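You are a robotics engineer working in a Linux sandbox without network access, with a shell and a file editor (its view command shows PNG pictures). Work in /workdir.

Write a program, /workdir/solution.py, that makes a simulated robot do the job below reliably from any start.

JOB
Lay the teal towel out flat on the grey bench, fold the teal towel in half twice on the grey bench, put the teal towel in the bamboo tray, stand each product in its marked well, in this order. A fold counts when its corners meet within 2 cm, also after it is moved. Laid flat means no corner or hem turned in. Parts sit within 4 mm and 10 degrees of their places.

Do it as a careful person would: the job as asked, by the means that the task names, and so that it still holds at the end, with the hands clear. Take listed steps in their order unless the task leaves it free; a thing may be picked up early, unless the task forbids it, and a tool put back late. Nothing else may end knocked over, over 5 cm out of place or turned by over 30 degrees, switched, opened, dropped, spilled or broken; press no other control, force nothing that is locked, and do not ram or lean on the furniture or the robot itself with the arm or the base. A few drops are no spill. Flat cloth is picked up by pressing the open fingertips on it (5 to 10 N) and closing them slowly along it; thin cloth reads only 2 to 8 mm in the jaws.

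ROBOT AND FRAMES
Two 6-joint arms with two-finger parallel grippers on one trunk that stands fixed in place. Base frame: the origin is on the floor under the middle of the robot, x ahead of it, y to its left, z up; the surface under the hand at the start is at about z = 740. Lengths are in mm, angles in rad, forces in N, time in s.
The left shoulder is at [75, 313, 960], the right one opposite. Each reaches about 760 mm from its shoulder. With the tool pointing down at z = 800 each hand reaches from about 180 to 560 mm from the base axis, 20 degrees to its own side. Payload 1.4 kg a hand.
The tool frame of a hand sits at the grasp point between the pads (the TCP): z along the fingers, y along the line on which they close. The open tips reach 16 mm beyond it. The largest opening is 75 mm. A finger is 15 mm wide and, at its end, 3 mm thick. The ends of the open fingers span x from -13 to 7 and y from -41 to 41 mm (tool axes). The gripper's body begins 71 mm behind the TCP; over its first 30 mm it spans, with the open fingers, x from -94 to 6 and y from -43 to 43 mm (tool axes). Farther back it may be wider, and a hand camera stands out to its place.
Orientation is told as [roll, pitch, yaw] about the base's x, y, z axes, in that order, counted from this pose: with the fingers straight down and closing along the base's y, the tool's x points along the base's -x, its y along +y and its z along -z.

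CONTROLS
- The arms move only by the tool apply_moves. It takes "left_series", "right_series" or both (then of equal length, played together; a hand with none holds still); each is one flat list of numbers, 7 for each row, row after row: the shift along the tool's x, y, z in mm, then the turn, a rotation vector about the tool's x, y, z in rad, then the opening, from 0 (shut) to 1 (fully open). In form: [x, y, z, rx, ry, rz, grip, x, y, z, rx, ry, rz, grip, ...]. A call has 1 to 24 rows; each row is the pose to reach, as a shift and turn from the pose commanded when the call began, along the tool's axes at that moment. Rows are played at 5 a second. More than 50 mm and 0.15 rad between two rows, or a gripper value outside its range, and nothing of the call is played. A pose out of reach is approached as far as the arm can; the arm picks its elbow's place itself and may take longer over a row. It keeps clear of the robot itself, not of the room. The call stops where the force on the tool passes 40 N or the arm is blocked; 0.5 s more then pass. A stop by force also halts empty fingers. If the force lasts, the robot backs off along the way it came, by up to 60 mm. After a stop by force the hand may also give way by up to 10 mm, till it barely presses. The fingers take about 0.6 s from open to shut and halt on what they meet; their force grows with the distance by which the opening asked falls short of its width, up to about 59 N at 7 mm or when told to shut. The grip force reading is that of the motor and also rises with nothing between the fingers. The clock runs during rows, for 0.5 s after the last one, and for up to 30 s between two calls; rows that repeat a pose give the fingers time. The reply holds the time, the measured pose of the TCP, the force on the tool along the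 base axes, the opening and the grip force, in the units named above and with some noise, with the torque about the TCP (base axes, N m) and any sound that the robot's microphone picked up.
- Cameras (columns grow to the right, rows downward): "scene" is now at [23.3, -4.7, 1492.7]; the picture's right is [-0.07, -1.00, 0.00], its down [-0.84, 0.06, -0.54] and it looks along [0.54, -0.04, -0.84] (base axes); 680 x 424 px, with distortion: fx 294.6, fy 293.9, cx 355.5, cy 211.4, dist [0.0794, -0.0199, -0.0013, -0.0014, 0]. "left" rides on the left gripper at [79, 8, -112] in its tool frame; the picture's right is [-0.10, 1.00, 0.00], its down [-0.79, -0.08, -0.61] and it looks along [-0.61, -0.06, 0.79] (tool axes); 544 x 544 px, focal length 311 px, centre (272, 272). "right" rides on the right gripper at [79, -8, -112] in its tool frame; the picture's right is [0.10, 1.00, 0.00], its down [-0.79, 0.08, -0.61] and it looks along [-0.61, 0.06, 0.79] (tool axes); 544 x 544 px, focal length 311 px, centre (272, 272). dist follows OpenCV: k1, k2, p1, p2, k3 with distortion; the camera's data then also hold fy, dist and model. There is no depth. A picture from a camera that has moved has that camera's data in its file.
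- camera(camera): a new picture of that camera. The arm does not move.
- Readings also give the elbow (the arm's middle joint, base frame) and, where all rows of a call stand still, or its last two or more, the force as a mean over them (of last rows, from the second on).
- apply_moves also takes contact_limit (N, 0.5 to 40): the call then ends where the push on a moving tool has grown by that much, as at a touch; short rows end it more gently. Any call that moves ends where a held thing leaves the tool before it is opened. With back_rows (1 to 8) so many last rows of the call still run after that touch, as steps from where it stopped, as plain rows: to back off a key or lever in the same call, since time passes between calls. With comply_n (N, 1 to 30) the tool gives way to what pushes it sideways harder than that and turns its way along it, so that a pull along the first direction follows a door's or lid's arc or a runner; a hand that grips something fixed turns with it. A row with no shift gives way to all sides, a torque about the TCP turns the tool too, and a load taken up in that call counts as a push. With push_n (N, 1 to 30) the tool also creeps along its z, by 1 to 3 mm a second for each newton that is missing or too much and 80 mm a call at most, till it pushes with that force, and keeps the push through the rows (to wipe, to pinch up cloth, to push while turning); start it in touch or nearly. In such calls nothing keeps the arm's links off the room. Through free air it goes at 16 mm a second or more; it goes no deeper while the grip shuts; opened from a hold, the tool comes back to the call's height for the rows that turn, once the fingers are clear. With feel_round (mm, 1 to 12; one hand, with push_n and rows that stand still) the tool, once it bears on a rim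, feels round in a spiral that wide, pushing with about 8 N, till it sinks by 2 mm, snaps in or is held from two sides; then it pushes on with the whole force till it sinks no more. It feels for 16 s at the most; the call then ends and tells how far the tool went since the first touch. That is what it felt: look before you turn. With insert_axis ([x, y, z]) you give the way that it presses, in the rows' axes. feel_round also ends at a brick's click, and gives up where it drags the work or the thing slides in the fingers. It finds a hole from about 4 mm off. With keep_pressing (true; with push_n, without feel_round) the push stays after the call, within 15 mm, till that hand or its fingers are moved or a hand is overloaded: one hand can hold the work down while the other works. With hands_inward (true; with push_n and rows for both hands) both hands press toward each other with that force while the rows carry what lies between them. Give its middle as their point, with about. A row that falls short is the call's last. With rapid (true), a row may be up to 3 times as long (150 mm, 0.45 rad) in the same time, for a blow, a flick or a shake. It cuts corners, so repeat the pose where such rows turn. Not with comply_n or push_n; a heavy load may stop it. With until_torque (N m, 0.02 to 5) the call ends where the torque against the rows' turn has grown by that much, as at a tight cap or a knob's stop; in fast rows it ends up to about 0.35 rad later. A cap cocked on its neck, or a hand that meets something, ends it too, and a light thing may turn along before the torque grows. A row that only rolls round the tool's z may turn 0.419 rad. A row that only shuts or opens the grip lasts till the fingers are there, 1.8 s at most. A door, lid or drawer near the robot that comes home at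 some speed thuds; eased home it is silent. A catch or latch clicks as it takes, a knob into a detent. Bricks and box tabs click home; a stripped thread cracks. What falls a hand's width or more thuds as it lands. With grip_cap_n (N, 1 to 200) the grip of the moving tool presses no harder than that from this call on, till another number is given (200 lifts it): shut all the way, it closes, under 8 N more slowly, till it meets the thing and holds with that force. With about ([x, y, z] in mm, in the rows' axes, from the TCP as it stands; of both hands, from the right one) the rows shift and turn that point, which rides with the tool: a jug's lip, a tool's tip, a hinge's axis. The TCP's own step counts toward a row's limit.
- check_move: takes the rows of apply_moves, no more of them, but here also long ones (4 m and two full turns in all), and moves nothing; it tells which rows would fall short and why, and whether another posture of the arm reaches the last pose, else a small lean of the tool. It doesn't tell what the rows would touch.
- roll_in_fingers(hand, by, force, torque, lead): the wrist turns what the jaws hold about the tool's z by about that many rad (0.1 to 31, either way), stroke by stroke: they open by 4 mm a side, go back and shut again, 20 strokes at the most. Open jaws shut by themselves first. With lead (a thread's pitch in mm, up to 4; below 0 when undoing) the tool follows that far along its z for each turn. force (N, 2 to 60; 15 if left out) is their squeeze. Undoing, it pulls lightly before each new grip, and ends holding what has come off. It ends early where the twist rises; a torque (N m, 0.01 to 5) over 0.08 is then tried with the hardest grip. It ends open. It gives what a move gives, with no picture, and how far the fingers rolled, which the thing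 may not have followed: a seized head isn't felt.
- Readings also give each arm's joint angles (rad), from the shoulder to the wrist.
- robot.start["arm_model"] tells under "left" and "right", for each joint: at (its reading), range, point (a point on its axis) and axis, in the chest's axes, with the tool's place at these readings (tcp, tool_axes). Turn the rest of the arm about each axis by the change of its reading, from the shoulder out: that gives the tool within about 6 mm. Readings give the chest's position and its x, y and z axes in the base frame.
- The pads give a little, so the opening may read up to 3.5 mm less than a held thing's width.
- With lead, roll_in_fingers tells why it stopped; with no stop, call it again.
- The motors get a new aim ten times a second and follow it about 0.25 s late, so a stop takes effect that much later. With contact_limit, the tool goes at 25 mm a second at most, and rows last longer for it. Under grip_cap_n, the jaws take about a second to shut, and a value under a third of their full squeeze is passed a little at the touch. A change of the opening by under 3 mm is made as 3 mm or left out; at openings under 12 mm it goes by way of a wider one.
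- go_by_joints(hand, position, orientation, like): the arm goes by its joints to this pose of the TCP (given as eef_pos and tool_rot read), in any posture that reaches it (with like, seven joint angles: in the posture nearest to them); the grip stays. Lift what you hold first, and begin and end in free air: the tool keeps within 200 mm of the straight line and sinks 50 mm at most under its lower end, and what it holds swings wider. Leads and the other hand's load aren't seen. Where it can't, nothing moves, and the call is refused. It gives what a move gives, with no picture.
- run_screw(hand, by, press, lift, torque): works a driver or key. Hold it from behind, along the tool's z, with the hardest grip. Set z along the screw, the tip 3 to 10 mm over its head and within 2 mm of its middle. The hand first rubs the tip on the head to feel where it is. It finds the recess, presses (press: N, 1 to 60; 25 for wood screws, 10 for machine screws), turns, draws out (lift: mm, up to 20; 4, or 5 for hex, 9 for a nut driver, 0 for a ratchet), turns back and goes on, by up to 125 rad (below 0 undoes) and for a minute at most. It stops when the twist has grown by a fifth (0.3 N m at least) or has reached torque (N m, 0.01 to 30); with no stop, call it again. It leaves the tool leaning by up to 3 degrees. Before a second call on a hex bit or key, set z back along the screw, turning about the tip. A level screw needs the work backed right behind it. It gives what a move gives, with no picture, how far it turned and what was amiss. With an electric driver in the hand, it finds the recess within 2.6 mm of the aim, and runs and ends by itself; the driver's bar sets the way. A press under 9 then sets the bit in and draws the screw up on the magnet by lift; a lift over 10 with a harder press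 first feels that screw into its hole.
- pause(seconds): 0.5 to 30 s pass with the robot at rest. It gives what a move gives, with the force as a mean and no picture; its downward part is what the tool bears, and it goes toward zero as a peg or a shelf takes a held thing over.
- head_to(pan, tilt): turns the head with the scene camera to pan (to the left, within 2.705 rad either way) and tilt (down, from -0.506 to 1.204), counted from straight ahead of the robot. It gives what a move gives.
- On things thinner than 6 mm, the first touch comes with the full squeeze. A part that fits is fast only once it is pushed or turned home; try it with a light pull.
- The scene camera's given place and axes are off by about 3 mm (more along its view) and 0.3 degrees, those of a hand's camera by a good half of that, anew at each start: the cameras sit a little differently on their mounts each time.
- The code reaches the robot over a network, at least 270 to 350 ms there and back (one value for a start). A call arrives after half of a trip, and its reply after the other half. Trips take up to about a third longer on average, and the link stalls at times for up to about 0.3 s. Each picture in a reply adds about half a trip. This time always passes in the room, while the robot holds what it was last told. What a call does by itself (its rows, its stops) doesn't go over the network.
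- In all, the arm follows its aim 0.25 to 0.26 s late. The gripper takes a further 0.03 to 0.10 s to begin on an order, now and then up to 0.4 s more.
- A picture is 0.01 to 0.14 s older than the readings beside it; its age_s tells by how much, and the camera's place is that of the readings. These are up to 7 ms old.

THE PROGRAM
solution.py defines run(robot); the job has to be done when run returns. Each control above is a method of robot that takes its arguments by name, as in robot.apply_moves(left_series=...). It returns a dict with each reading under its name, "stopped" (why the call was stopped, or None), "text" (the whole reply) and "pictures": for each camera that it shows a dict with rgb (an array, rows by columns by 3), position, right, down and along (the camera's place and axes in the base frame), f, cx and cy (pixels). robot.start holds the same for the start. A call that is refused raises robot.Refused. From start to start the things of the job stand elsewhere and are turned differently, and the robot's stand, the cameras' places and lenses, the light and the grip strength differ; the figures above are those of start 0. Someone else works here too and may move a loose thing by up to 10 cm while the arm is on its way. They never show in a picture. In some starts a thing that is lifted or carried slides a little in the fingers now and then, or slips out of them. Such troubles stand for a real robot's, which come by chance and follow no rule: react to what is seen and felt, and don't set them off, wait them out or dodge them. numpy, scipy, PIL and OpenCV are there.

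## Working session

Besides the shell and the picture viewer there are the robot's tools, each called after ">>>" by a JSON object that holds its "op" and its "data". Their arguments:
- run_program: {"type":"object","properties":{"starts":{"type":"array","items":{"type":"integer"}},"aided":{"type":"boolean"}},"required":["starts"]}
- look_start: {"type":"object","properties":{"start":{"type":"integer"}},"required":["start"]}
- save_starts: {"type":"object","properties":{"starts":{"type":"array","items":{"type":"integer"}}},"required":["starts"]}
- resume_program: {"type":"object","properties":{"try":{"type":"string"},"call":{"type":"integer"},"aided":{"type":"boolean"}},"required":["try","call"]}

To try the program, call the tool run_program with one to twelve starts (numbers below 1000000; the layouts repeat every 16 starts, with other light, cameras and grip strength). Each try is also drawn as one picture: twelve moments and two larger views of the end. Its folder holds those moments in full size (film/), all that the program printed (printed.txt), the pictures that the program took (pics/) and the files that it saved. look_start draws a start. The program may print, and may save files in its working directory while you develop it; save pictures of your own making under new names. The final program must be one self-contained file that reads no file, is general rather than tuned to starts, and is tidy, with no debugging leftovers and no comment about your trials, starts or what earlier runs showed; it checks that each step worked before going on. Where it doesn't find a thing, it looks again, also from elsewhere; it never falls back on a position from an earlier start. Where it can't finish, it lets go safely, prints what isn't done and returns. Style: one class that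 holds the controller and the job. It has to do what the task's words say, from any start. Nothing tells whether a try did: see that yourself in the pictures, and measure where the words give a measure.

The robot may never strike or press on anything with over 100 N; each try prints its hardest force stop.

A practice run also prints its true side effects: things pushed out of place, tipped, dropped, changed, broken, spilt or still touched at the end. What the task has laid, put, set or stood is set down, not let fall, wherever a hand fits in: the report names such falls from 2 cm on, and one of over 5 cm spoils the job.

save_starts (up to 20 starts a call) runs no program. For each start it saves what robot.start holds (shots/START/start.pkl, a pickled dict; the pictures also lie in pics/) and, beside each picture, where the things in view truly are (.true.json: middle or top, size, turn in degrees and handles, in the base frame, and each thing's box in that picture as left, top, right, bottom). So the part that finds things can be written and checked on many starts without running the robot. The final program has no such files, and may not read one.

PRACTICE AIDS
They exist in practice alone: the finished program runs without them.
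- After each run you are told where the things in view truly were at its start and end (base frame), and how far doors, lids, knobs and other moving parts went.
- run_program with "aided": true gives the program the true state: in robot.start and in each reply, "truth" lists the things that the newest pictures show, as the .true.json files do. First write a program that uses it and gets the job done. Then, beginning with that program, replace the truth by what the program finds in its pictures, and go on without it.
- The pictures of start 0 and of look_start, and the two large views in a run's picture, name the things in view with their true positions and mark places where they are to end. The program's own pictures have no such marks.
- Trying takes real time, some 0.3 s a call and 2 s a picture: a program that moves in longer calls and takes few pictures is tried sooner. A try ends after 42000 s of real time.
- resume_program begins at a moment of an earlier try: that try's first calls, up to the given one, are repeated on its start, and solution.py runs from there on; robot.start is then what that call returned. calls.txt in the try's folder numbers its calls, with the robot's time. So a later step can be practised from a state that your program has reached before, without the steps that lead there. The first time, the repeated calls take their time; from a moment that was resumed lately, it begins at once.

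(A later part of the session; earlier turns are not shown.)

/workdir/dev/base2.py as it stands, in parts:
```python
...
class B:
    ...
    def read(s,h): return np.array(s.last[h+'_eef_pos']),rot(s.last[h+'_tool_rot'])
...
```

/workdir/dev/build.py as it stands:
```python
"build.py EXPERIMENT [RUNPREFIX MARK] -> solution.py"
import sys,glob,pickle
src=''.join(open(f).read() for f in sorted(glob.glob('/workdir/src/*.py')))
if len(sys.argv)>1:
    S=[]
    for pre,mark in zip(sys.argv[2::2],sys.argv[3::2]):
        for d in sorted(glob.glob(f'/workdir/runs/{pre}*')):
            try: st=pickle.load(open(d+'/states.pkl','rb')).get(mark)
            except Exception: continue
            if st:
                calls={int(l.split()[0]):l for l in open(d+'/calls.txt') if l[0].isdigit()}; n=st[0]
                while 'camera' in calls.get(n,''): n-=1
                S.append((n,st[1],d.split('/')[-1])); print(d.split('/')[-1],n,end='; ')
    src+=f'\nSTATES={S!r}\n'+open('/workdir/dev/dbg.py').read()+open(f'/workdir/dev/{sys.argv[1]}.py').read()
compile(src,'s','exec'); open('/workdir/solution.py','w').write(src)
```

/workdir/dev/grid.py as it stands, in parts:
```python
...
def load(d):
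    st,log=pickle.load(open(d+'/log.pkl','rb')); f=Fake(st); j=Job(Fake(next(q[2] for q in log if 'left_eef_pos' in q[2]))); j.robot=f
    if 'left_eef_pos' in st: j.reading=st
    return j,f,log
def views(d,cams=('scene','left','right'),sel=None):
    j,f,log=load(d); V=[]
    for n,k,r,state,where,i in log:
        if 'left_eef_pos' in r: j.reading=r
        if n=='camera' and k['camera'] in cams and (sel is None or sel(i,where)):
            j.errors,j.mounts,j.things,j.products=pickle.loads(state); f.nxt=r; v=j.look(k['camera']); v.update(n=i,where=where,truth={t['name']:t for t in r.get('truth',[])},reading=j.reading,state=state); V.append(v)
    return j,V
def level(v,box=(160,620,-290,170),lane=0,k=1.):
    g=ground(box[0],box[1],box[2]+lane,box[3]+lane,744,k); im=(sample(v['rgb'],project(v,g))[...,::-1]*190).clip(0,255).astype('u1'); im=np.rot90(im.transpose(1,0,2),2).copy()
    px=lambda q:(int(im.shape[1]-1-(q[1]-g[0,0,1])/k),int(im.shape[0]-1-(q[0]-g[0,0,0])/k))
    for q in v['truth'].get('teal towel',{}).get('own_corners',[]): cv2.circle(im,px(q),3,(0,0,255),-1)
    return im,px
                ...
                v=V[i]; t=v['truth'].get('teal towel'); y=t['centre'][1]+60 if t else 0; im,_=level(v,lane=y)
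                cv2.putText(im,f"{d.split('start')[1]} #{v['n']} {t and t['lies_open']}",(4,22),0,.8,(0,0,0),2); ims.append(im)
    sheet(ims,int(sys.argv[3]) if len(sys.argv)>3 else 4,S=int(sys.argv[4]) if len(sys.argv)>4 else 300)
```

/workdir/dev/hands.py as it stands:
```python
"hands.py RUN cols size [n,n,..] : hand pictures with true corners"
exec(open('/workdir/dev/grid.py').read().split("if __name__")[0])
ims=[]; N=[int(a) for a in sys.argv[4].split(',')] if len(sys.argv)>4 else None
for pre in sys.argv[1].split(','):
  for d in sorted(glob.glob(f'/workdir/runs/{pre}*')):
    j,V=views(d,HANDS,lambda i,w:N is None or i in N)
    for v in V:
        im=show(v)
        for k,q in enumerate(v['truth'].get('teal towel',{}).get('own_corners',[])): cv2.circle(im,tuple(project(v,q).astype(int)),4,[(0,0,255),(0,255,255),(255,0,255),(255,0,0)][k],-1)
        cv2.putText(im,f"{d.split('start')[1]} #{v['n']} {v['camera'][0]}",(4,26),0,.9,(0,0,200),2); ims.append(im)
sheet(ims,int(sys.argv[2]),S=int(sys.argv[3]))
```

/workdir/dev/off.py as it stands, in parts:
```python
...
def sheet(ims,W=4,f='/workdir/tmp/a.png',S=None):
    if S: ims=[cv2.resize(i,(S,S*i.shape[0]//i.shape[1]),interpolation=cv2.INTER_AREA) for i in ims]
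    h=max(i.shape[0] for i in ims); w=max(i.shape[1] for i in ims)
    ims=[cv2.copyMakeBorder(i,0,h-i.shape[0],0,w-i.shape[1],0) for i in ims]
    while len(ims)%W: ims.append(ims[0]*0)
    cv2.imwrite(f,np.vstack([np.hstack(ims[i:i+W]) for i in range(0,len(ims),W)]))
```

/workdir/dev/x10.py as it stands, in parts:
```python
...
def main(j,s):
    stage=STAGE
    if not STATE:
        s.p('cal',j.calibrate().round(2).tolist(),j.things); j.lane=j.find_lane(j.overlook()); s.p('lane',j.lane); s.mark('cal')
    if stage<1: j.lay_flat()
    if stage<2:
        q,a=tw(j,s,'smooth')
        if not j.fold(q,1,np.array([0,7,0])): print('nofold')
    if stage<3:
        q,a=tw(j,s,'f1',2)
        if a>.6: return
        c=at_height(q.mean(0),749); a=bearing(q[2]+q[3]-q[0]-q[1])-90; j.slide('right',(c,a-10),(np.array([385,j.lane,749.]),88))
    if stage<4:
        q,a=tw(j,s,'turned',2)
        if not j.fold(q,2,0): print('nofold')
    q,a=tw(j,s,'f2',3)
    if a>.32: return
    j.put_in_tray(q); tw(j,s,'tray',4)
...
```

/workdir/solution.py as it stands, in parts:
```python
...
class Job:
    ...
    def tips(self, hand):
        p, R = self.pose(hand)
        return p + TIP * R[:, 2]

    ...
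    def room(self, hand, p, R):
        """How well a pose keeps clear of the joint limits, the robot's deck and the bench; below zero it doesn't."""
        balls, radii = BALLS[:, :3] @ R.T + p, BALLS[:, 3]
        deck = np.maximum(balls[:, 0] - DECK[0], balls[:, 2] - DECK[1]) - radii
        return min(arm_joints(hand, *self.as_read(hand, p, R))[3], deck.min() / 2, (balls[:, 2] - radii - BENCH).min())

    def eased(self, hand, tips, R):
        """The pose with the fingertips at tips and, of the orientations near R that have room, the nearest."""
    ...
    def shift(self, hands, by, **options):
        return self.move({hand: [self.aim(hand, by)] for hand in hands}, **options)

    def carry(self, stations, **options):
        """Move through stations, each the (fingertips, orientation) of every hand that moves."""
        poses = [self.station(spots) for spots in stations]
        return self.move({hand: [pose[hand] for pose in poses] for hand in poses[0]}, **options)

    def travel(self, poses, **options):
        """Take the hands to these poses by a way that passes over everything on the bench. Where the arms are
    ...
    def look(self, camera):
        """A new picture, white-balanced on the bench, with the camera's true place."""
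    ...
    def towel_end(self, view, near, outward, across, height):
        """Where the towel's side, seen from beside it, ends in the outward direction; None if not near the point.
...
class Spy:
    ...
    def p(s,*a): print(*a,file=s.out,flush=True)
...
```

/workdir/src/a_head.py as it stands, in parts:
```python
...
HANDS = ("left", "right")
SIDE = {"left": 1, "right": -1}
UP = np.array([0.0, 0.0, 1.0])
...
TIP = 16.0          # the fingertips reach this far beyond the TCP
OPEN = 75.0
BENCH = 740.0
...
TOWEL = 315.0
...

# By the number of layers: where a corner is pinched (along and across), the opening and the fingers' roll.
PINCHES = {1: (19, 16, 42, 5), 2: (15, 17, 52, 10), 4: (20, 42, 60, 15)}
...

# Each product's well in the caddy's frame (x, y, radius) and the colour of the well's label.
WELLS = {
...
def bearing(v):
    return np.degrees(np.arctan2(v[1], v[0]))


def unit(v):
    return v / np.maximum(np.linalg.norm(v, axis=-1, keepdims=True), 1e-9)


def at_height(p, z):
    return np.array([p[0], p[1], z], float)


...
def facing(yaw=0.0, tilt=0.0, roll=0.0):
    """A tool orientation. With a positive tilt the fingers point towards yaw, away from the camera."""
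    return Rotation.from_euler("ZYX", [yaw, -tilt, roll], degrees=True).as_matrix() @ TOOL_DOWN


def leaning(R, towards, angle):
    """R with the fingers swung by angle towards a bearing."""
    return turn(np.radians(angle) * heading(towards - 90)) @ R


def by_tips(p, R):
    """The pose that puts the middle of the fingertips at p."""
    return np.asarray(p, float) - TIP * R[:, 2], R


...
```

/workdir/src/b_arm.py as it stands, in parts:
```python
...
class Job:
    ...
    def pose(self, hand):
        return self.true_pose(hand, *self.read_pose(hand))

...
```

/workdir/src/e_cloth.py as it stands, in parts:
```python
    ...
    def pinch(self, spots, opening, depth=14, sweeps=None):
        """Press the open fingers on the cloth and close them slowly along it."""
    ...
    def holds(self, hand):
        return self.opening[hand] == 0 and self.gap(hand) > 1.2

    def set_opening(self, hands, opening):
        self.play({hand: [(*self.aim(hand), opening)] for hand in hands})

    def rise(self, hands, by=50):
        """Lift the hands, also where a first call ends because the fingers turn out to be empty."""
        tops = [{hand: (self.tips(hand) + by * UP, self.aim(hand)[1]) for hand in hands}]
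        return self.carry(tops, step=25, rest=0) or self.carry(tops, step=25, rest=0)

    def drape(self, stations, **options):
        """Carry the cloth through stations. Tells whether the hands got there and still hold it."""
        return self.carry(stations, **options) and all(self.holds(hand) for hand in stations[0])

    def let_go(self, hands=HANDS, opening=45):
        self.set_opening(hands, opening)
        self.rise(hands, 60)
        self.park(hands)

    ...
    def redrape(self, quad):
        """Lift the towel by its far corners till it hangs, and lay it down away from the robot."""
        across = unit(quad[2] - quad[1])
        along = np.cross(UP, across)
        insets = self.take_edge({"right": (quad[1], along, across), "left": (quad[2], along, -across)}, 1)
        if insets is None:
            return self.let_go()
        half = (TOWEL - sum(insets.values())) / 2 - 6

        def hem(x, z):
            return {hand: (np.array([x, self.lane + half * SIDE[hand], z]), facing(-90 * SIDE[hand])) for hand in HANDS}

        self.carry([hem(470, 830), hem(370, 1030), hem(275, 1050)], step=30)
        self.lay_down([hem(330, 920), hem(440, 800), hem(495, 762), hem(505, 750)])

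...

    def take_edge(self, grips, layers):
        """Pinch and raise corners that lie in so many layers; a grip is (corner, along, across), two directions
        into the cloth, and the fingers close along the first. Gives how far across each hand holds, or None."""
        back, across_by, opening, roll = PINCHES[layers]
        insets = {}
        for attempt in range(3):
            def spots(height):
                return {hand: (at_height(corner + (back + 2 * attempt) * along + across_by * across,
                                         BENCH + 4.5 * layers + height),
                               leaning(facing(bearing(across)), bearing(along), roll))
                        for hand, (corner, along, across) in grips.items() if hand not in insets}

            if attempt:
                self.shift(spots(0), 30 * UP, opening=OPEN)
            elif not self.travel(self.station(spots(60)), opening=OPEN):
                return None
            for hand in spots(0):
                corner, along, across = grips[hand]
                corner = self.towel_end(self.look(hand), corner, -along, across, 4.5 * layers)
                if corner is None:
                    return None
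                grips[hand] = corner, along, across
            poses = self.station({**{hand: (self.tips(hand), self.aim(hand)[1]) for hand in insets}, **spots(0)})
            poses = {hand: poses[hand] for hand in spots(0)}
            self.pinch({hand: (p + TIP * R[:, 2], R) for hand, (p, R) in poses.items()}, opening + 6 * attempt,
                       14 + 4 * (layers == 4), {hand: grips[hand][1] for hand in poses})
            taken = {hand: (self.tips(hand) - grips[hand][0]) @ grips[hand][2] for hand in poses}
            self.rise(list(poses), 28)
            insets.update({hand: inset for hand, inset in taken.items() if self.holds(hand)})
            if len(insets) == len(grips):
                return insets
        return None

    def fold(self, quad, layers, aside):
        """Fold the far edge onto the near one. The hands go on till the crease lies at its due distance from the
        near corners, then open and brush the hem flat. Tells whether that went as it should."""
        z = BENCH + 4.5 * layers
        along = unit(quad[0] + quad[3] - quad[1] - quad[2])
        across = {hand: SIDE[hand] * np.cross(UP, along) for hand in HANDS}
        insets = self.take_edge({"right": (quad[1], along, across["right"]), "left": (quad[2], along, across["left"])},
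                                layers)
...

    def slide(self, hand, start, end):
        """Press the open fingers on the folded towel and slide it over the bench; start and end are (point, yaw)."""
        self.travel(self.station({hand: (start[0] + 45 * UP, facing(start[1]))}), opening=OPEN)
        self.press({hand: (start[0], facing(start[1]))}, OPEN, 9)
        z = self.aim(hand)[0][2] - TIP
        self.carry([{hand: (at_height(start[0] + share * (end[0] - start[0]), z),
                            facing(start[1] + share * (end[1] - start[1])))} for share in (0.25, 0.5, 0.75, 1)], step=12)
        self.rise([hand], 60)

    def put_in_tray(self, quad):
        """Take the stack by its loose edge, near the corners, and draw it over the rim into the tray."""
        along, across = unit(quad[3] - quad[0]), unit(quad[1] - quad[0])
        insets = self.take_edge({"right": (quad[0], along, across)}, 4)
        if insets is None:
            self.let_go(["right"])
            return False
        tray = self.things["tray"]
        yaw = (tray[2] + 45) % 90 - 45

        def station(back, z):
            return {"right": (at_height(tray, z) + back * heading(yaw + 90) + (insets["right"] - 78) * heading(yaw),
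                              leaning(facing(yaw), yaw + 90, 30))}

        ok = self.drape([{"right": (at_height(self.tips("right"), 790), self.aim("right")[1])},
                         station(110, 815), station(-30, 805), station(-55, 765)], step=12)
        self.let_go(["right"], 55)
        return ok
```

```bash
cd /workdir && grep -E "^cal" runs/040_start28/out.txt | cut -c1-200; python3 - <<'E'
import pickle,numpy as np
np.set_printoptions(suppress=True,precision=1,linewidth=200)
for s in (14,15,27,28,30,31):
    st=pickle.loads(pickle.load(open(f'/workdir/runs/040_start{s}/states.pkl','rb'))['cal'][1])
    print(s,np.degrees(st['errors']['left']),np.degrees(st['errors']['right']))
E
python3 dev/hands.py 040_start28 4 360 83,84,90,96; cp tmp/a.png tmp/b.png; python3 dev/hands.py 040_start31 4 360 51,52,54,55,57,58,60,61; python3 -c "
import cv2,numpy as np
cv2.imwrite('/workdir/tmp/a.png',np.vstack([cv2.imread('/workdir/tmp/b.png'),cv2.imread('/workdir/tmp/a.png')]))"
```

```text
cal [0.95, 0.98, 0.99, 0.95, 0.98, 0.99, 0.95] {'bench': array([ 598.5, -108.8,   -0.1]), 'tray': array([ 445.5, -422.8,   59.8]), 'caddy': array([643.6, 173.7, 140.2])}
14 [-0.2 -1.4  2.1 -2.9  0.1  1.7 -0.2  0.3 -0.1  0. ] [ 0.4 -0.6  0.7 -0.6 -0.2  0.2 -0.4  0.5 -0.2 -0.6]
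15 [-0.6  2.  -2.7  3.5  3.  -2.1 -0.8  0.1 -0.3 -0.2] [-0.2 -1.4  1.7 -2.7  0.3 -1.   0.2  0.8 -0.2 -0.9]
27 [-1.  -1.1  1.2 -0.8  1.7  0.5  0.   0.4 -0.3  0. ] [-0.5 -0.4  0.5 -0.7  1.  -1.9 -0.1  0.5  0.1 -0.3]
28 [-0.4 -1.9  2.7 -2.4 -0.3 -1.1  0.1  0.3 -0.1 -0.1] [ 0.1  0.1 -0.1  1.2 -0.8 -0.3 -0.5  0.1  0.2  0. ]
30 [-0.1 -1.7  2.8 -3.4 -0.3  2.2 -0.5  0.3 -0.1  0. ] [-0.4 -0.5  0.4 -0.6  0.1 -0.6  0.2  0.5 -0.  -0.6]
31 [-0.8  1.5 -2.1  3.5  3.  -2.3 -0.8 -0.1 -0.3 -0.2] [-0.6 -2.2  2.7 -3.1  0.5 -1.1  0.   0.7 -0.3 -0.5]
```

View /workdir/tmp/a.png

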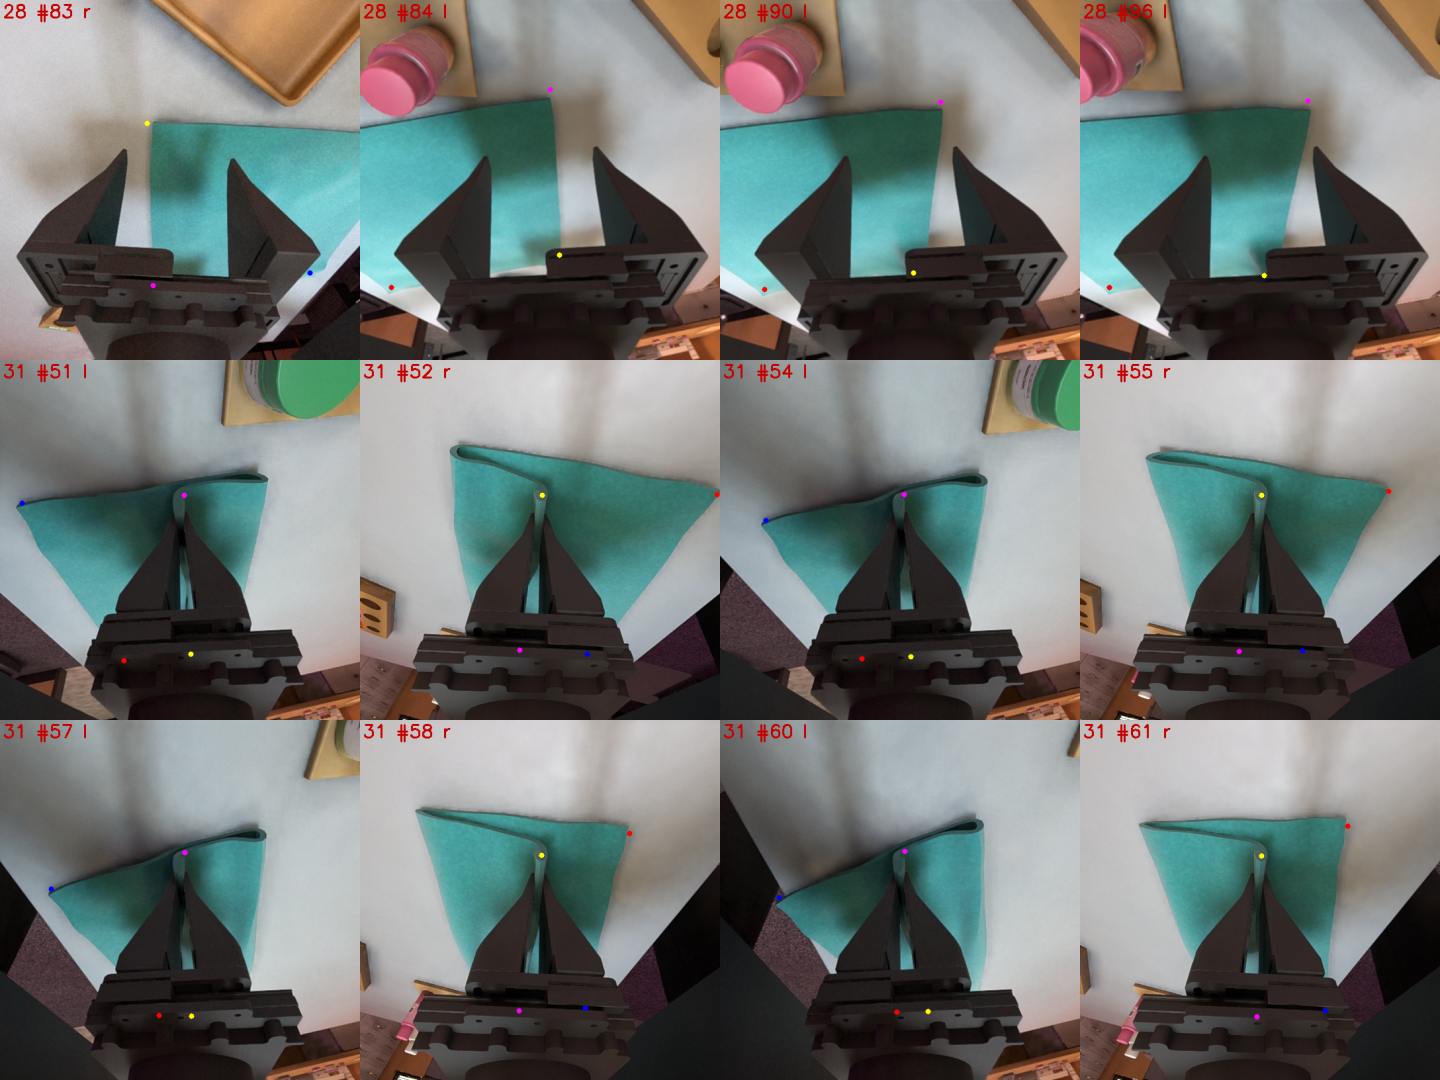

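```bash
cd /workdir && cat > dev/rolls.py <<'E'
exec(open('/workdir/dev/grid.py').read().split("if __name__")[0])
for d in sorted(glob.glob(f'/workdir/runs/{sys.argv[1]}*')):
    j,f,log=load(d); o=[]; prev=None
    for n,k,r,state,where,i in log:
        if 'left_eef_pos' in r: j.reading=r
        if n=='apply_moves' and where[:2]==['pinch','take_edge']:
            j.errors=pickle.loads(state)[0]
            for h in HANDS:
                if h+'_series' in k:
                    j.reading=prev; p,R=j.pose(h); j.reading=r
                    y=R[:,1]*(np.sign(R[0,1]) if where[2]=='fold' else -np.sign(R[1,1]))
                    o.append(f"{i}{h[0]} roll{-np.degrees(np.arcsin(y[2])):.0f} tilt{np.degrees(np.arcsin(R[2,0])):.0f} g{r[h+'_finger_gap']}")
        if 'left_eef_pos' in r: prev=r
    print(d.split('start')[1],' | '.join(o))
E
python3 dev/rolls.py 040
```

```text
14 48l roll-2 tilt-3 g4.9 | 48r roll5 tilt0 g3.8 | 79l roll3 tilt-35 g4.9 | 79r roll8 tilt-30 g3.8 | 108r roll11 tilt5 g8.8
15 48l roll4 tilt-0 g4.8 | 48r roll5 tilt0 g4.8 | 79l roll-1 tilt-33 g8.1 | 79r roll5 tilt-33 g3.9 | 108r roll10 tilt9 g13.2
27 48l roll-2 tilt-4 g3.9 | 48r roll4 tilt-1 g4.7 | 82l roll-0 tilt-34 g7.4 | 82r roll10 tilt-31 g4.3 | 111r roll10 tilt6 g15.6
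28 56l roll-8 tilt-6 g0.0 | 56r roll5 tilt1 g3.9 | 62l roll-8 tilt-6 g0.0 | 68l roll-15 tilt-9 g0.0 | 87l roll-8 tilt-6 g0.0 | 87r roll5 tilt0 g3.9 | 93l roll-8 tilt-6 g0.0 | 99l roll-15 tilt-10 g0.0
30 41l roll-2 tilt-3 g5.1 | 41r roll4 tilt0 g5.1 | 69l roll3 tilt-35 g7.0 | 69r roll7 tilt-30 g6.1 | 99r roll10 tilt8 g9.0
31 48l roll-2 tilt-3 g4.9 | 48r roll5 tilt0 g5.2 | 79l roll5 tilt-35 g4.3 | 79r roll4 tilt-37 g6.3 | 102r roll11 tilt6 g8.5
```

```bash
cd /workdir && cat > dev/top.py <<'E'
"top.py RUN idx,idx cols size: enlarged rectified scene pictures around the towel"
exec(open('/workdir/dev/grid.py').read().split("if __name__")[0])
ims=[]; idx=[int(a) for a in sys.argv[2].split(',')]
for pre in sys.argv[1].split(','):
  for d in sorted(glob.glob(f'/workdir/runs/{pre}*')):
    j,V=views(d,('scene',))
    for i in idx:
        if -len(V)<=i<len(V):
            v=V[i]; t=v['truth'].get('teal towel'); c=t['centre']; R=int(sys.argv[5]) if len(sys.argv)>5 else 130
            im,_=level(v,(c[0]-R,c[0]+R,c[1]-R,c[1]+R),0,R/200)
            cv2.putText(im,f"{d.split('start')[1]} #{v['n']}",(4,22),0,.8,(0,0,0),2); ims.append(im)
sheet(ims,int(sys.argv[3]),S=int(sys.argv[4]))
E
python3 dev/top.py 041,040_start14,040_start27,040_start30 -1 4 360
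```

```text
(no output)
```

View /workdir/tmp/a.png

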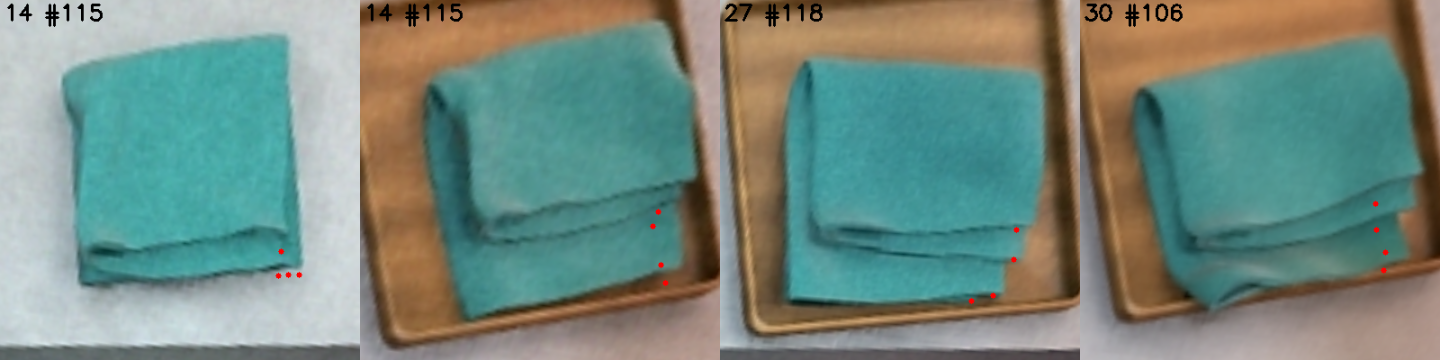

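```bash
cd /workdir && python3 - <<'E'
s=open('src/a_head.py').read()
a=s.index("# By the number of layers"); b=s.index("# Each product's well")
s=s[:a]+'''# By the number of layers: where a corner is pinched (along and across), the opening, the fingers' roll and least tilt.
PINCHES = {1: (19, 16, 42, 5, 0), 2: (15, 17, 52, 10, 35), 4: (20, 42, 60, 15, 0)}
# By the number of layers and the hand: the due way from the corner to the crease, and how far the hand aims inwards.
# The first fold is laid a little askew, as the outer layer loses that much on its longer way round the second.
FOLDS = {1: {"right": (148, 6), "left": (148, -11)}, 2: {"right": (147.5, -6), "left": (144.5, -3)}}

'''+s[b:]
open('src/a_head.py','w').write(s)
s=open('src/e_cloth.py').read()
a=s.index("    def take_edge"); b=s.index("    def slide")
s=s[:a]+'''    def take_edge(self, grips, layers):
        """Pinch and raise corners that lie in so many layers; a grip is (corner, along, across), two directions into
        the cloth, and the fingers close along the first. Gives each hand's way across and its tilt, or None."""
        back, across_by, opening, roll, least_tilt = PINCHES[layers]
        holding = {}

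        def spot(hand, height):
            corner, along, across = grips[hand]
            point = at_height(corner + back * along + across_by * across, BENCH + 4.5 * layers)
            for tilt in range(least_tilt, 41, 5):
                R = leaning(facing(bearing(across), tilt), bearing(along), roll)
                if self.room(hand, *by_tips(point, R)) > 3:
                    break
            return point + height * UP, R

        if not self.travel(self.station({hand: spot(hand, 60) for hand in grips}), opening=OPEN):
            return None
        for _ in range(3):
            empty = [hand for hand in grips if hand not in holding]
            for hand in empty:
                corner, along, across = grips[hand]
                grips[hand] = self.towel_end(self.look(hand), corner, -along, across, 4.5 * layers), along, across
                if grips[hand][0] is None:
                    return None
            poses = {hand: self.eased(hand, *spot(hand, 0)) for hand in empty}
            self.pinch({hand: (p + TIP * R[:, 2], R) for hand, (p, R) in poses.items()}, opening,
                       14 + 4 * (layers == 4), {hand: grips[hand][1] for hand in empty})
            taken = {hand: ((self.tips(hand) - grips[hand][0]) @ grips[hand][2],
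                            np.degrees(np.arcsin(poses[hand][1][:, 2] @ grips[hand][2]))) for hand in empty}
            self.rise(empty, 28)
            holding.update({hand: taken[hand] for hand in empty if self.holds(hand)})
            if len(holding) == len(grips):
                return holding
            self.shift([hand for hand in empty if hand not in holding], 30 * UP, opening=OPEN)
            back, opening, roll = back + 2, opening + 6, roll + 3
        return None

    def fold(self, quad, layers):
        """Fold the far edge onto the near one. The hands lay it down anew till the crease lies at its due distance
        from the near corners, then open and brush the hem flat. Tells whether that went as it should."""
        along = unit(quad[0] + quad[3] - quad[1] - quad[2])
        across = {hand: SIDE[hand] * np.cross(UP, along) for hand in HANDS}
        holding = self.take_edge({"right": (quad[1], along, across["right"]),
                                  "left": (quad[2], along, across["left"])}, layers)
        if holding is None:
            self.let_go()
            return False
        ends, short = {"right": quad[0], "left": quad[3]}, dict.fromkeys(HANDS, 46 - 4 * layers)

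        def station(before, height, trail=10):
            return {hand: (at_height(ends[hand] - (short[hand] + before) * along
                                     + (inset + FOLDS[layers][hand][1]) * across[hand], 760 + 10.5 * layers + height),
                           leaning(facing(bearing(across[hand]), tilt), bearing(-along), trail))
                    for hand, (inset, tilt) in holding.items()}

        def excess():
            """Find the near corners again, and how much too far from them the crease lies."""
            found = {}
            for hand in HANDS:
                view = self.look(hand)
                corner = self.towel_end(view, ends[hand], along, across[hand], 4.5 * layers)
                crease = self.towel_end(view, ends[hand] - 160 * along, -along, across[hand], 6 + 8 * layers)
                if corner is not None:
                    ends[hand] = corner
                    found[hand] = 0 if crease is None else (corner - crease) @ along - FOLDS[layers][hand][0]
                    self.robot.p('W', hand, corner, None if crease is None else ((corner - crease) @ along).round(1), (self.tips(hand) - corner).round(), np.round(holding[hand]))
            return found

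        slope = [(66, 68), (36, 40), (14, 16), (0, 0)]  # steep, so that the flap doesn't drag the towel along
        held = self.drape([station(233, 58, 0), station(158, 93, 0), station(112, 90, 0)], step=14)
        errors = excess()
        for attempt in range(4):
            held = held and self.drape([station(*place) for place in slope], step=12)
            errors = excess()
            if not held or attempt == 3 or max(map(abs, errors.values()), default=0) < 2.5:
                break
            held = self.drape([station(*place) for place in [(18, 16), (44, 40), (84, 72)]], step=14)
            for hand, error in errors.items():
                short[hand] = np.clip(short[hand] - 1.8 * error, 15, 75)
        self.carry([station(-5, -9, 15)], step=8)
        self.set_opening(HANDS, 36)
        self.carry([station(-20, -12, 5), station(-46, -12, 0), station(-46, 40, 0)], step=10)
        return held

'''+s[b:]
s=s.replace('''        insets = self.take_edge({"right": (quad[1], along, across), "left": (quad[2], along, -across)}, 1)
        if insets is None:
            return self.let_go()
        half = (TOWEL - sum(insets.values())) / 2 - 6
''','''        holding = self.take_edge({"right": (quad[1], along, across), "left": (quad[2], along, -across)}, 1)
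        if holding is None:
            return self.let_go()
        half = (TOWEL - sum(inset for inset, _ in holding.values())) / 2 - 6
''')
s=s.replace('''        insets = self.take_edge({"right": (quad[0], along, across)}, 4)
        if insets is None:''','''        holding = self.take_edge({"right": (quad[0], along, across)}, 4)
        if holding is None:''').replace('(insets["right"] - 78)','(holding["right"][0] - 78)')
open('src/e_cloth.py','w').write(s)
s=open('dev/x10.py').read().replace("j.fold(q,1,np.array([0,7,0]))","j.fold(q,1)").replace("j.fold(q,2,0)","j.fold(q,2)").replace("385","375")
open('dev/x10.py','w').write(s)
E
python3 dev/build.py x10; python3 -m pyflakes solution.py 2>/dev/null | head
```

```text
(no output)
```

>>> {"op": "run_program", "data": {"starts": [28,31,32,33,34,35,36,45], "aided": true}}

```text
start 28: the program ran to its end; ended at 264 s after 124 calls; force stops 0; side effects: none; picture: runs/042_start28/film.png
truly, at the start (base frame, mm): teal towel middle [404.0, -49.0, 758.0], its own corners [[280.0, -73.0, 743.0], [403.0, -148.0, 743.0], [526.0, -78.0, 743.0], [370.0, 60.0, 743.0]], 35% lying open; grey bench top [600.0, -105.0, 740.0], turned -90.0 degrees; facial tray top [449.0, -420.0, 745.0], turned -120.0 degrees; facial caddy middle [647.0, 179.0, 750.0], turned 140.0 degrees; small cleanser bottle middle [469.0, 192.0, 792.0], turned -101.0 degrees; small toner bottle middle [456.0, 125.0, 788.0], turned -101.0 degrees; small serum bottle middle [482.0, 259.0, 781.0], turned -101.0 degrees; small mask jar middle [389.0, 138.0, 769.0], turned -101.0 degrees; small cream jar middle [415.0, 271.0, 768.0], turned -101.0 degrees; small eye gel vial middle [402.0, 204.0, 776.0], turned -101.0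 degrees; bamboo tray middle [449.0, -420.0, 751.0], turned -120.0 degrees; goods board middle [436.0, 198.0, 744.0], turned -101.0 degrees
truly, at the end (base frame, mm): teal towel middle [296.0, -93.0, 754.0], its own corners [[225.0, -146.0, 762.0], [197.0, -168.0, 743.0], [231.0, -170.0, 743.0], [234.0, -152.0, 743.0]], 29% lying open; grey bench top [600.0, -105.0, 740.0], turned -90.0 degrees; facial tray top [449.0, -420.0, 745.0], turned -120.0 degrees; facial caddy middle [647.0, 179.0, 750.0], turned 140.0 degrees; small cleanser bottle middle [469.0, 192.0, 792.0], turned -101.0 degrees; small toner bottle middle [456.0, 125.0, 788.0], turned -101.0 degrees; small serum bottle middle [482.0, 259.0, 781.0], turned -101.0 degrees; small mask jar middle [389.0, 138.0, 769.0], turned -101.0 degrees; small cream jar middle [415.0, 271.0, 768.0], turned -101.0 degrees; small eye gel vial middle [402.0, 204.0, 776.0], turned -101.0 degrees; bamboo tray middle [449.0, -420.0, 751.0], turned -120.0 degrees; goods board middle [436.0, 198.0, 744.0], turned -101.0 degrees
smooth 0.98 0.98 110 | f1 [[-7,7,18],[-17,3,15]] [152,317,158,311] | turned [[-6,-7,18],[-4,-19,13]] [312,150,314,157] | f2 [[-3,-18,0],[-37,-16,0],[-9,6,19],40] [186,147,132,155] | tray [[-3,-18,0],[-37,-16,0],[-9,6,19],40] [186,147,132,155] |

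start 31: the program ran to its end; ended at 266 s after 126 calls; force stops 0; side effects: none; picture: runs/042_start31/film.png
truly, at the start (base frame, mm): teal towel middle [404.0, 1.0, 758.0], its own corners [[280.0, -23.0, 743.0], [403.0, -98.0, 743.0], [526.0, -28.0, 743.0], [370.0, 110.0, 743.0]], 35% lying open; grey bench top [600.0, -55.0, 740.0], turned -90.0 degrees; facial tray top [351.0, -433.0, 745.0], turned -81.0 degrees; facial caddy middle [666.0, 118.0, 750.0], turned 67.0 degrees; small cleanser bottle middle [485.0, 246.0, 792.0], turned -91.0 degrees; small toner bottle middle [484.0, 178.0, 788.0], turned -91.0 degrees; small serum bottle middle [486.0, 314.0, 781.0], turned -91.0 degrees; small mask jar middle [416.0, 179.0, 769.0], turned -91.0 degrees; small cream jar middle [418.0, 315.0, 768.0], turned -91.0 degrees; small eye gel vial middle [417.0, 247.0, 776.0], turned -91.0 degrees; bamboo tray middle [351.0, -433.0, 751.0], turned -81.0 degrees; goods board middle [451.0, 246.0, 744.0], turned -91.0 degrees
truly, at the end (base frame, mm): teal towel middle [282.0, -53.0, 754.0], its own corners [[215.0, -112.0, 763.0], [192.0, -124.0, 751.0], [212.0, -135.0, 743.0], [214.0, -115.0, 743.0]], 27% lying open; grey bench top [600.0, -55.0, 740.0], turned -90.0 degrees; facial tray top [351.0, -433.0, 745.0], turned -81.0 degrees; facial caddy middle [666.0, 118.0, 750.0], turned 67.0 degrees; small cleanser bottle middle [485.0, 246.0, 792.0], turned -91.0 degrees; small toner bottle middle [484.0, 178.0, 788.0], turned -91.0 degrees; small serum bottle middle [486.0, 314.0, 781.0], turned -91.0 degrees; small mask jar middle [416.0, 179.0, 769.0], turned -91.0 degrees; small cream jar middle [418.0, 315.0, 768.0],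 turned -91.0 degrees; small eye gel vial middle [417.0, 247.0, 776.0], turned -91.0 degrees; bamboo tray middle [351.0, -433.0, 751.0], turned -81.0 degrees; goods board middle [451.0, 246.0, 744.0], turned -91.0 degrees
smooth 1.0 0.99 110 | f1 [[-11,6,17],[-21,3,10]] [153,313,162,313] | turned [[-7,-12,16],[-4,-22,9]] [310,150,316,160] | f2 [[-2,-20,0],[-22,-9,8],[1,3,20],25] [159,157,142,148] | tray [[-2,-20,0],[-22,-9,8],[1,3,20],25] [159,157,142,148] |

start 32: the program ran to its end; ended at 248 s after 107 calls; force stops 0; side effects: none; picture: runs/042_start32/film.png
truly, at the start (base frame, mm): teal towel middle [404.0, 1.0, 758.0], its own corners [[280.0, -23.0, 743.0], [403.0, -98.0, 743.0], [526.0, -28.0, 743.0], [370.0, 110.0, 743.0]], 35% lying open; grey bench top [600.0, -55.0, 740.0], turned -90.0 degrees; facial tray top [399.0, -414.0, 745.0], turned -112.0 degrees; facial caddy middle [657.0, 210.0, 750.0], turned 38.0 degrees; small cleanser bottle middle [472.0, 266.0, 792.0], turned -85.0 degrees; small toner bottle middle [478.0, 199.0, 788.0], turned -85.0 degrees; small serum bottle middle [467.0, 334.0, 781.0], turned -85.0 degrees; small mask jar middle [410.0, 193.0, 769.0], turned -85.0 degrees; small cream jar middle [399.0, 329.0, 768.0], turned -85.0 degrees; small eye gel vial middle [405.0, 261.0, 776.0], turned -85.0 degrees; bamboo tray middle [399.0, -414.0, 751.0], turned -112.0 degrees; goods board middle [439.0, 264.0, 744.0], turned -85.0 degrees
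truly, at the end (base frame, mm): teal towel middle [371.0, -428.0, 758.0], its own corners [[286.0, -465.0, 766.0], [259.0, -464.0, 748.0], [282.0, -468.0, 749.0], [299.0, -458.0, 748.0]], 30% lying open; grey bench top [600.0, -55.0, 740.0], turned -90.0 degrees; facial tray top [399.0, -414.0, 745.0], turned -112.0 degrees; facial caddy middle [657.0, 210.0, 750.0], turned 38.0 degrees; small cleanser bottle middle [472.0, 266.0, 792.0], turned -85.0 degrees; small toner bottle middle [478.0, 199.0, 788.0], turned -85.0 degrees; small serum bottle middle [467.0, 334.0, 781.0], turned -85.0 degrees; small mask jar middle [410.0, 193.0, 769.0], turned -85.0 degrees; small cream jar middle [399.0, 329.0, 768.0], turned -85.0 degrees; small eye gel vial middle [405.0, 261.0, 776.0], turned -85.0 degrees; bamboo tray middle [399.0, -414.0, 751.0], turned -112.0 degrees; goods board middle [439.0, 264.0, 744.0], turned -85.0 degrees
smooth 1.0 0.99 103 | f1 [[-8,9,16],[-14,2,12]] [149,317,159,316] | turned [[-9,-7,14],[-3,-15,11]] [313,152,314,156] | f2 [[1,-16,3],[-33,-16,0],[-1,-1,20],36] [187,145,151,145] | tray [[-17,-10,1],[-40,-6,0],[-13,-7,18],40] [163,143,149,141] |

start 33: the program ran to its end; ended at 263 s after 113 calls; force stops 0; side effects: none; picture: runs/042_start33/film.png
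truly, at the start (base frame, mm): teal towel middle [404.0, 1.0, 758.0], its own corners [[280.0, -23.0, 743.0], [403.0, -98.0, 743.0], [526.0, -28.0, 743.0], [370.0, 110.0, 743.0]], 35% lying open; grey bench top [600.0, -55.0, 740.0], turned -90.0 degrees; facial tray top [405.0, -368.0, 745.0], turned -71.0 degrees; facial caddy middle [634.0, 233.0, 750.0], turned 106.0 degrees; small cleanser bottle middle [462.0, 247.0, 792.0], turned -90.0 degrees; small toner bottle middle [463.0, 179.0, 788.0], turned -90.0 degrees; small serum bottle middle [461.0, 315.0, 781.0], turned -90.0 degrees; small mask jar middle [395.0, 178.0, 769.0], turned -90.0 degrees; small cream jar middle [393.0, 314.0, 768.0], turned -90.0 degrees; small eye gel vial middle [394.0, 246.0, 776.0], turned -90.0 degrees; goods board middle [428.0, 247.0, 744.0], turned -90.0 degrees; bamboo tray middle [405.0, -368.0, 751.0], turned -71.0 degrees
truly, at the end (base frame, mm): teal towel middle [383.0, -383.0, 758.0], its own corners [[347.0, -487.0, 756.0], [333.0, -495.0, 748.0], [350.0, -476.0, 748.0], [338.0, -431.0, 748.0]], 29% lying open; grey bench top [600.0, -55.0, 740.0], turned -90.0 degrees; facial tray top [405.0, -368.0, 745.0], turned -71.0 degrees; facial caddy middle [634.0, 233.0, 750.0], turned 106.0 degrees; small cleanser bottle middle [462.0, 247.0, 792.0], turned -90.0 degrees; small toner bottle middle [463.0, 179.0, 788.0], turned -90.0 degrees; small serum bottle middle [461.0, 315.0, 781.0], turned -90.0 degrees; small mask jar middle [395.0, 178.0, 769.0], turned -90.0 degrees; small cream jar middle [393.0, 314.0, 768.0], turned -90.0 degrees; small eye gel vial middle [394.0, 246.0, 776.0], turned -90.0 degrees; bamboo tray middle [405.0, -368.0, 751.0], turned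 -71.0 degrees; goods board middle [428.0, 247.0, 744.0], turned -90.0 degrees
smooth 0.99 0.99 106 | f1 [[-10,7,15],[-13,4,11]] [154,318,159,314] | turned [[-8,-9,15],[-4,-13,11]] [313,154,315,156] | f2 [[-5,-14,5],[-23,-14,3],[-7,-8,19],26] [162,157,157,145] | tray [[12,-45,0],[-5,-64,0],[9,-56,8],64] [152,163,153,149] |

start 34: the program ran to its end; ended at 275 s after 134 calls; force stops 0; side effects: none; picture: runs/042_start34/film.png
truly, at the start (base frame, mm): teal towel middle [404.0, 1.0, 758.0], its own corners [[280.0, -23.0, 743.0], [403.0, -98.0, 743.0], [526.0, -28.0, 743.0], [370.0, 110.0, 743.0]], 35% lying open; grey bench top [600.0, -55.0, 740.0], turned -90.0 degrees; facial tray top [349.0, -353.0, 745.0], turned -75.0 degrees; facial caddy middle [654.0, 155.0, 750.0], turned 75.0 degrees; small cleanser bottle middle [466.0, 233.0, 792.0], turned -92.0 degrees; small toner bottle middle [464.0, 165.0, 788.0], turned -92.0 degrees; small serum bottle middle [467.0, 301.0, 781.0], turned -92.0 degrees; small mask jar middle [396.0, 167.0, 769.0], turned -92.0 degrees; small cream jar middle [400.0, 303.0, 768.0], turned -92.0 degrees; small eye gel vial middle [398.0, 235.0, 776.0], turned -92.0 degrees; goods board middle [432.0, 234.0, 744.0], turned -92.0 degrees; bamboo tray middle [349.0, -353.0, 751.0], turned -75.0 degrees
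truly, at the end (base frame, mm): teal towel middle [296.0, -64.0, 754.0], its own corners [[245.0, -126.0, 763.0], [222.0, -146.0, 745.0], [230.0, -136.0, 748.0], [237.0, -147.0, 745.0]], 28% lying open; grey bench top [600.0, -55.0, 740.0], turned -90.0 degrees; facial tray top [349.0, -353.0, 745.0], turned -75.0 degrees; facial caddy middle [654.0, 155.0, 750.0], turned 75.0 degrees; small cleanser bottle middle [466.0, 233.0, 792.0], turned -92.0 degrees; small toner bottle middle [464.0, 165.0, 788.0], turned -92.0 degrees; small serum bottle middle [467.0, 301.0, 781.0], turned -92.0 degrees; small mask jar middle [396.0, 167.0, 769.0], turned -92.0 degrees; small cream jar middle [400.0, 303.0, 768.0], turned -92.0 degrees; small eye gel vial middle [398.0, 235.0, 776.0], turned -92.0 degrees; bamboo tray middle [349.0, -353.0, 751.0], turned -75.0 degrees; goods board middle [432.0, 234.0, 744.0], turned -92.0 degrees
smooth 0.98 0.97 108 | f1 [[-3,11,21],[13,8,9]] [147,315,157,308] | turned [[-11,-2,19],[-8,14,8]] [308,148,313,155] | f2 [[-7,11,3],[-15,1,0],[8,21,18],30] [167,150,146,153] | tray [[-7,11,3],[-15,1,0],[8,21,18],30] [167,150,146,153] |

start 35: the program ran to its end; ended at 237 s after 118 calls; force stops 0; side effects: none; picture: runs/042_start35/film.png
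truly, at the start (base frame, mm): teal towel middle [404.0, 1.0, 758.0], its own corners [[280.0, -23.0, 743.0], [403.0, -98.0, 743.0], [526.0, -28.0, 743.0], [370.0, 110.0, 743.0]], 35% lying open; grey bench top [600.0, -55.0, 740.0], turned -90.0 degrees; facial tray top [434.0, -433.0, 745.0], turned -121.0 degrees; facial caddy middle [641.0, 126.0, 750.0], turned -130.0 degrees; small cleanser bottle middle [475.0, 276.0, 792.0], turned -84.0 degrees; small toner bottle middle [482.0, 208.0, 788.0], turned -84.0 degrees; small serum bottle middle [467.0, 343.0, 781.0], turned -84.0 degrees; small mask jar middle [415.0, 201.0, 769.0], turned -84.0 degrees; small cream jar middle [399.0, 336.0, 768.0], turned -84.0 degrees; small eye gel vial middle [407.0, 268.0, 776.0], turned -84.0 degrees; goods board middle [441.0, 272.0, 744.0], turned -84.0 degrees; bamboo tray middle [434.0, -433.0, 751.0], turned -121.0 degrees
truly, at the end (base frame, mm): teal towel middle [290.0, -51.0, 753.0], its own corners [[225.0, -117.0, 760.0], [207.0, -125.0, 746.0], [227.0, -134.0, 747.0], [237.0, -133.0, 743.0]], 28% lying open; grey bench top [600.0, -55.0, 740.0], turned -90.0 degrees; facial tray top [434.0, -433.0, 745.0], turned -121.0 degrees; facial caddy middle [641.0, 126.0, 750.0], turned -130.0 degrees; small cleanser bottle middle [475.0, 276.0, 792.0], turned -84.0 degrees; small toner bottle middle [482.0, 208.0, 788.0], turned -84.0 degrees; small serum bottle middle [467.0, 343.0, 781.0], turned -84.0 degrees; small mask jar middle [415.0, 201.0, 769.0], turned -84.0 degrees; small cream jar middle [399.0, 336.0, 768.0], turned -84.0 degrees; small eye gel vial middle [407.0, 268.0, 776.0], turned -84.0 degrees; bamboo tray middle [434.0, -433.0, 751.0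], turned -121.0 degrees; goods board middle [441.0, 272.0, 744.0], turned -84.0 degrees
smooth 0.98 0.98 83 | f1 [[-9,11,16],[1,10,10]] [150,313,146,317] | turned [[-11,-7,17],[-10,2,9]] [313,151,313,150] | f2 [[-10,-1,4],[-30,8,3],[-12,16,17],31] [173,153,151,150] | tray [[-10,-1,4],[-30,8,3],[-12,16,17],31] [174,153,151,150] |

start 36: the program ran to its end; ended at 266 s after 121 calls; force stops 0; side effects: none; picture: runs/042_start36/film.png
truly, at the start (base frame, mm): teal towel middle [404.0, 1.0, 758.0], its own corners [[280.0, -23.0, 743.0], [403.0, -98.0, 743.0], [526.0, -28.0, 743.0], [370.0, 110.0, 743.0]], 35% lying open; grey bench top [600.0, -55.0, 740.0], turned -90.0 degrees; facial tray top [365.0, -434.0, 745.0], turned -77.0 degrees; facial caddy middle [647.0, 181.0, 750.0], turned 169.0 degrees; small cleanser bottle middle [468.0, 219.0, 792.0], turned -97.0 degrees; small toner bottle middle [460.0, 152.0, 788.0], turned -97.0 degrees; small serum bottle middle [477.0, 287.0, 781.0], turned -97.0 degrees; small mask jar middle [392.0, 160.0, 769.0], turned -97.0 degrees; small cream jar middle [409.0, 295.0, 768.0], turned -97.0 degrees; small eye gel vial middle [401.0, 228.0, 776.0], turned -97.0 degrees; bamboo tray middle [365.0, -434.0, 751.0], turned -77.0 degrees; goods board middle [435.0, 223.0, 744.0], turned -97.0 degrees
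truly, at the end (base frame, mm): teal towel middle [368.0, -442.0, 760.0], its own corners [[337.0, -540.0, 764.0], [319.0, -546.0, 752.0], [328.0, -539.0, 748.0], [321.0, -512.0, 748.0]], 27% lying open; grey bench top [600.0, -55.0, 740.0], turned -90.0 degrees; facial tray top [365.0, -434.0, 745.0], turned -77.0 degrees; facial caddy middle [647.0, 181.0, 750.0], turned 169.0 degrees; small cleanser bottle middle [470.0, 222.0, 792.0], turned -96.0 degrees; small toner bottle middle [463.0, 154.0, 788.0], turned -96.0 degrees; small serum bottle middle [477.0, 289.0, 781.0], turned -96.0 degrees; small mask jar middle [396.0, 161.0, 769.0], turned -95.0 degrees; small cream jar middle [409.0, 296.0, 768.0], turned -95.0 degrees; small eye gel vial middle [402.0, 229.0, 776.0], turned -95.0 degrees; bamboo tray middle [365.0, -434.0, 751.0], turned -77.0 degrees; goods board middle [437.0, 226.0, 744.0], turned -95.0 degrees
smooth 0.99 0.98 102 | f1 [[-2,8,18],[-21,3,10]] [153,312,160,314] | turned [[-7,-2,18],[-5,-20,10]] [313,150,313,157] | f2 [[1,-21,0],[-5,-26,4],[16,-20,17],26] [155,156,155,146] | tray [[7,-27,0],[-2,-34,4],[16,-28,16],34] [138,159,129,162] |

start 45: the program ran to its end; ended at 266 s after 121 calls; force stops 0; side effects: none; picture: runs/042_start45/film.png
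truly, at the start (base frame, mm): teal towel middle [404.0, 101.0, 758.0], its own corners [[280.0, 77.0, 743.0], [403.0, 2.0, 743.0], [526.0, 72.0, 743.0], [370.0, 210.0, 743.0]], 35% lying open; grey bench top [600.0, 45.0, 740.0], turned -90.0 degrees; facial tray top [360.0, -261.0, 745.0], turned -110.0 degrees; facial caddy middle [668.0, 263.0, 750.0], turned 71.0 degrees; small cleanser bottle middle [466.0, 339.0, 792.0], turned -94.0 degrees; small toner bottle middle [461.0, 271.0, 788.0], turned -94.0 degrees; small serum bottle middle [471.0, 407.0, 781.0], turned -94.0 degrees; small mask jar middle [393.0, 276.0, 769.0], turned -94.0 degrees; small cream jar middle [373.0, 459.0, 764.0], turned 179.0 degrees; small eye gel vial middle [398.0, 344.0, 776.0], turned -94.0 degrees; bamboo tray middle [360.0, -261.0, 751.0], turned -110.0 degrees; goods board middle [432.0, 341.0, 744.0], turned -94.0 degrees
truly, at the end (base frame, mm): teal towel middle [332.0, -258.0, 759.0], its own corners [[252.0, -293.0, 760.0], [226.0, -305.0, 748.0], [242.0, -310.0, 748.0], [274.0, -217.0, 748.0]], 29% lying open; grey bench top [600.0, 45.0, 740.0], turned -90.0 degrees; facial tray top [360.0, -261.0, 745.0], turned -110.0 degrees; facial caddy middle [668.0, 263.0, 750.0], turned 71.0 degrees; small cleanser bottle middle [466.0, 339.0, 792.0], turned -94.0 degrees; small toner bottle middle [461.0, 271.0, 788.0], turned -94.0 degrees; small serum bottle middle [471.0, 407.0, 781.0], turned -94.0 degrees; small mask jar middle [393.0, 276.0, 769.0], turned -94.0 degrees; small cream jar middle [373.0, 459.0, 764.0], turned 179.0 degrees; small eye gel vial middle [398.0, 344.0, 776.0], turned -94.0 degrees; goods board middle [432.0, 341.0, 744.0], turned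 -94.0 degrees; bamboo tray middle [360.0, -261.0, 751.0], turned -110.0 degrees
smooth 0.99 1.0 102 | f1 [[-14,10,14],[-22,7,12]] [155,315,160,309] | turned [[-11,-13,13],[-7,-22,11]] [310,154,317,159] | f2 [[1,-24,3],[-18,-17,6],[6,9,18],35] [160,162,142,152] | tray [[-32,-93,0],[-48,-88,0],[-22,-76,12],100] [145,167,144,169] |
```

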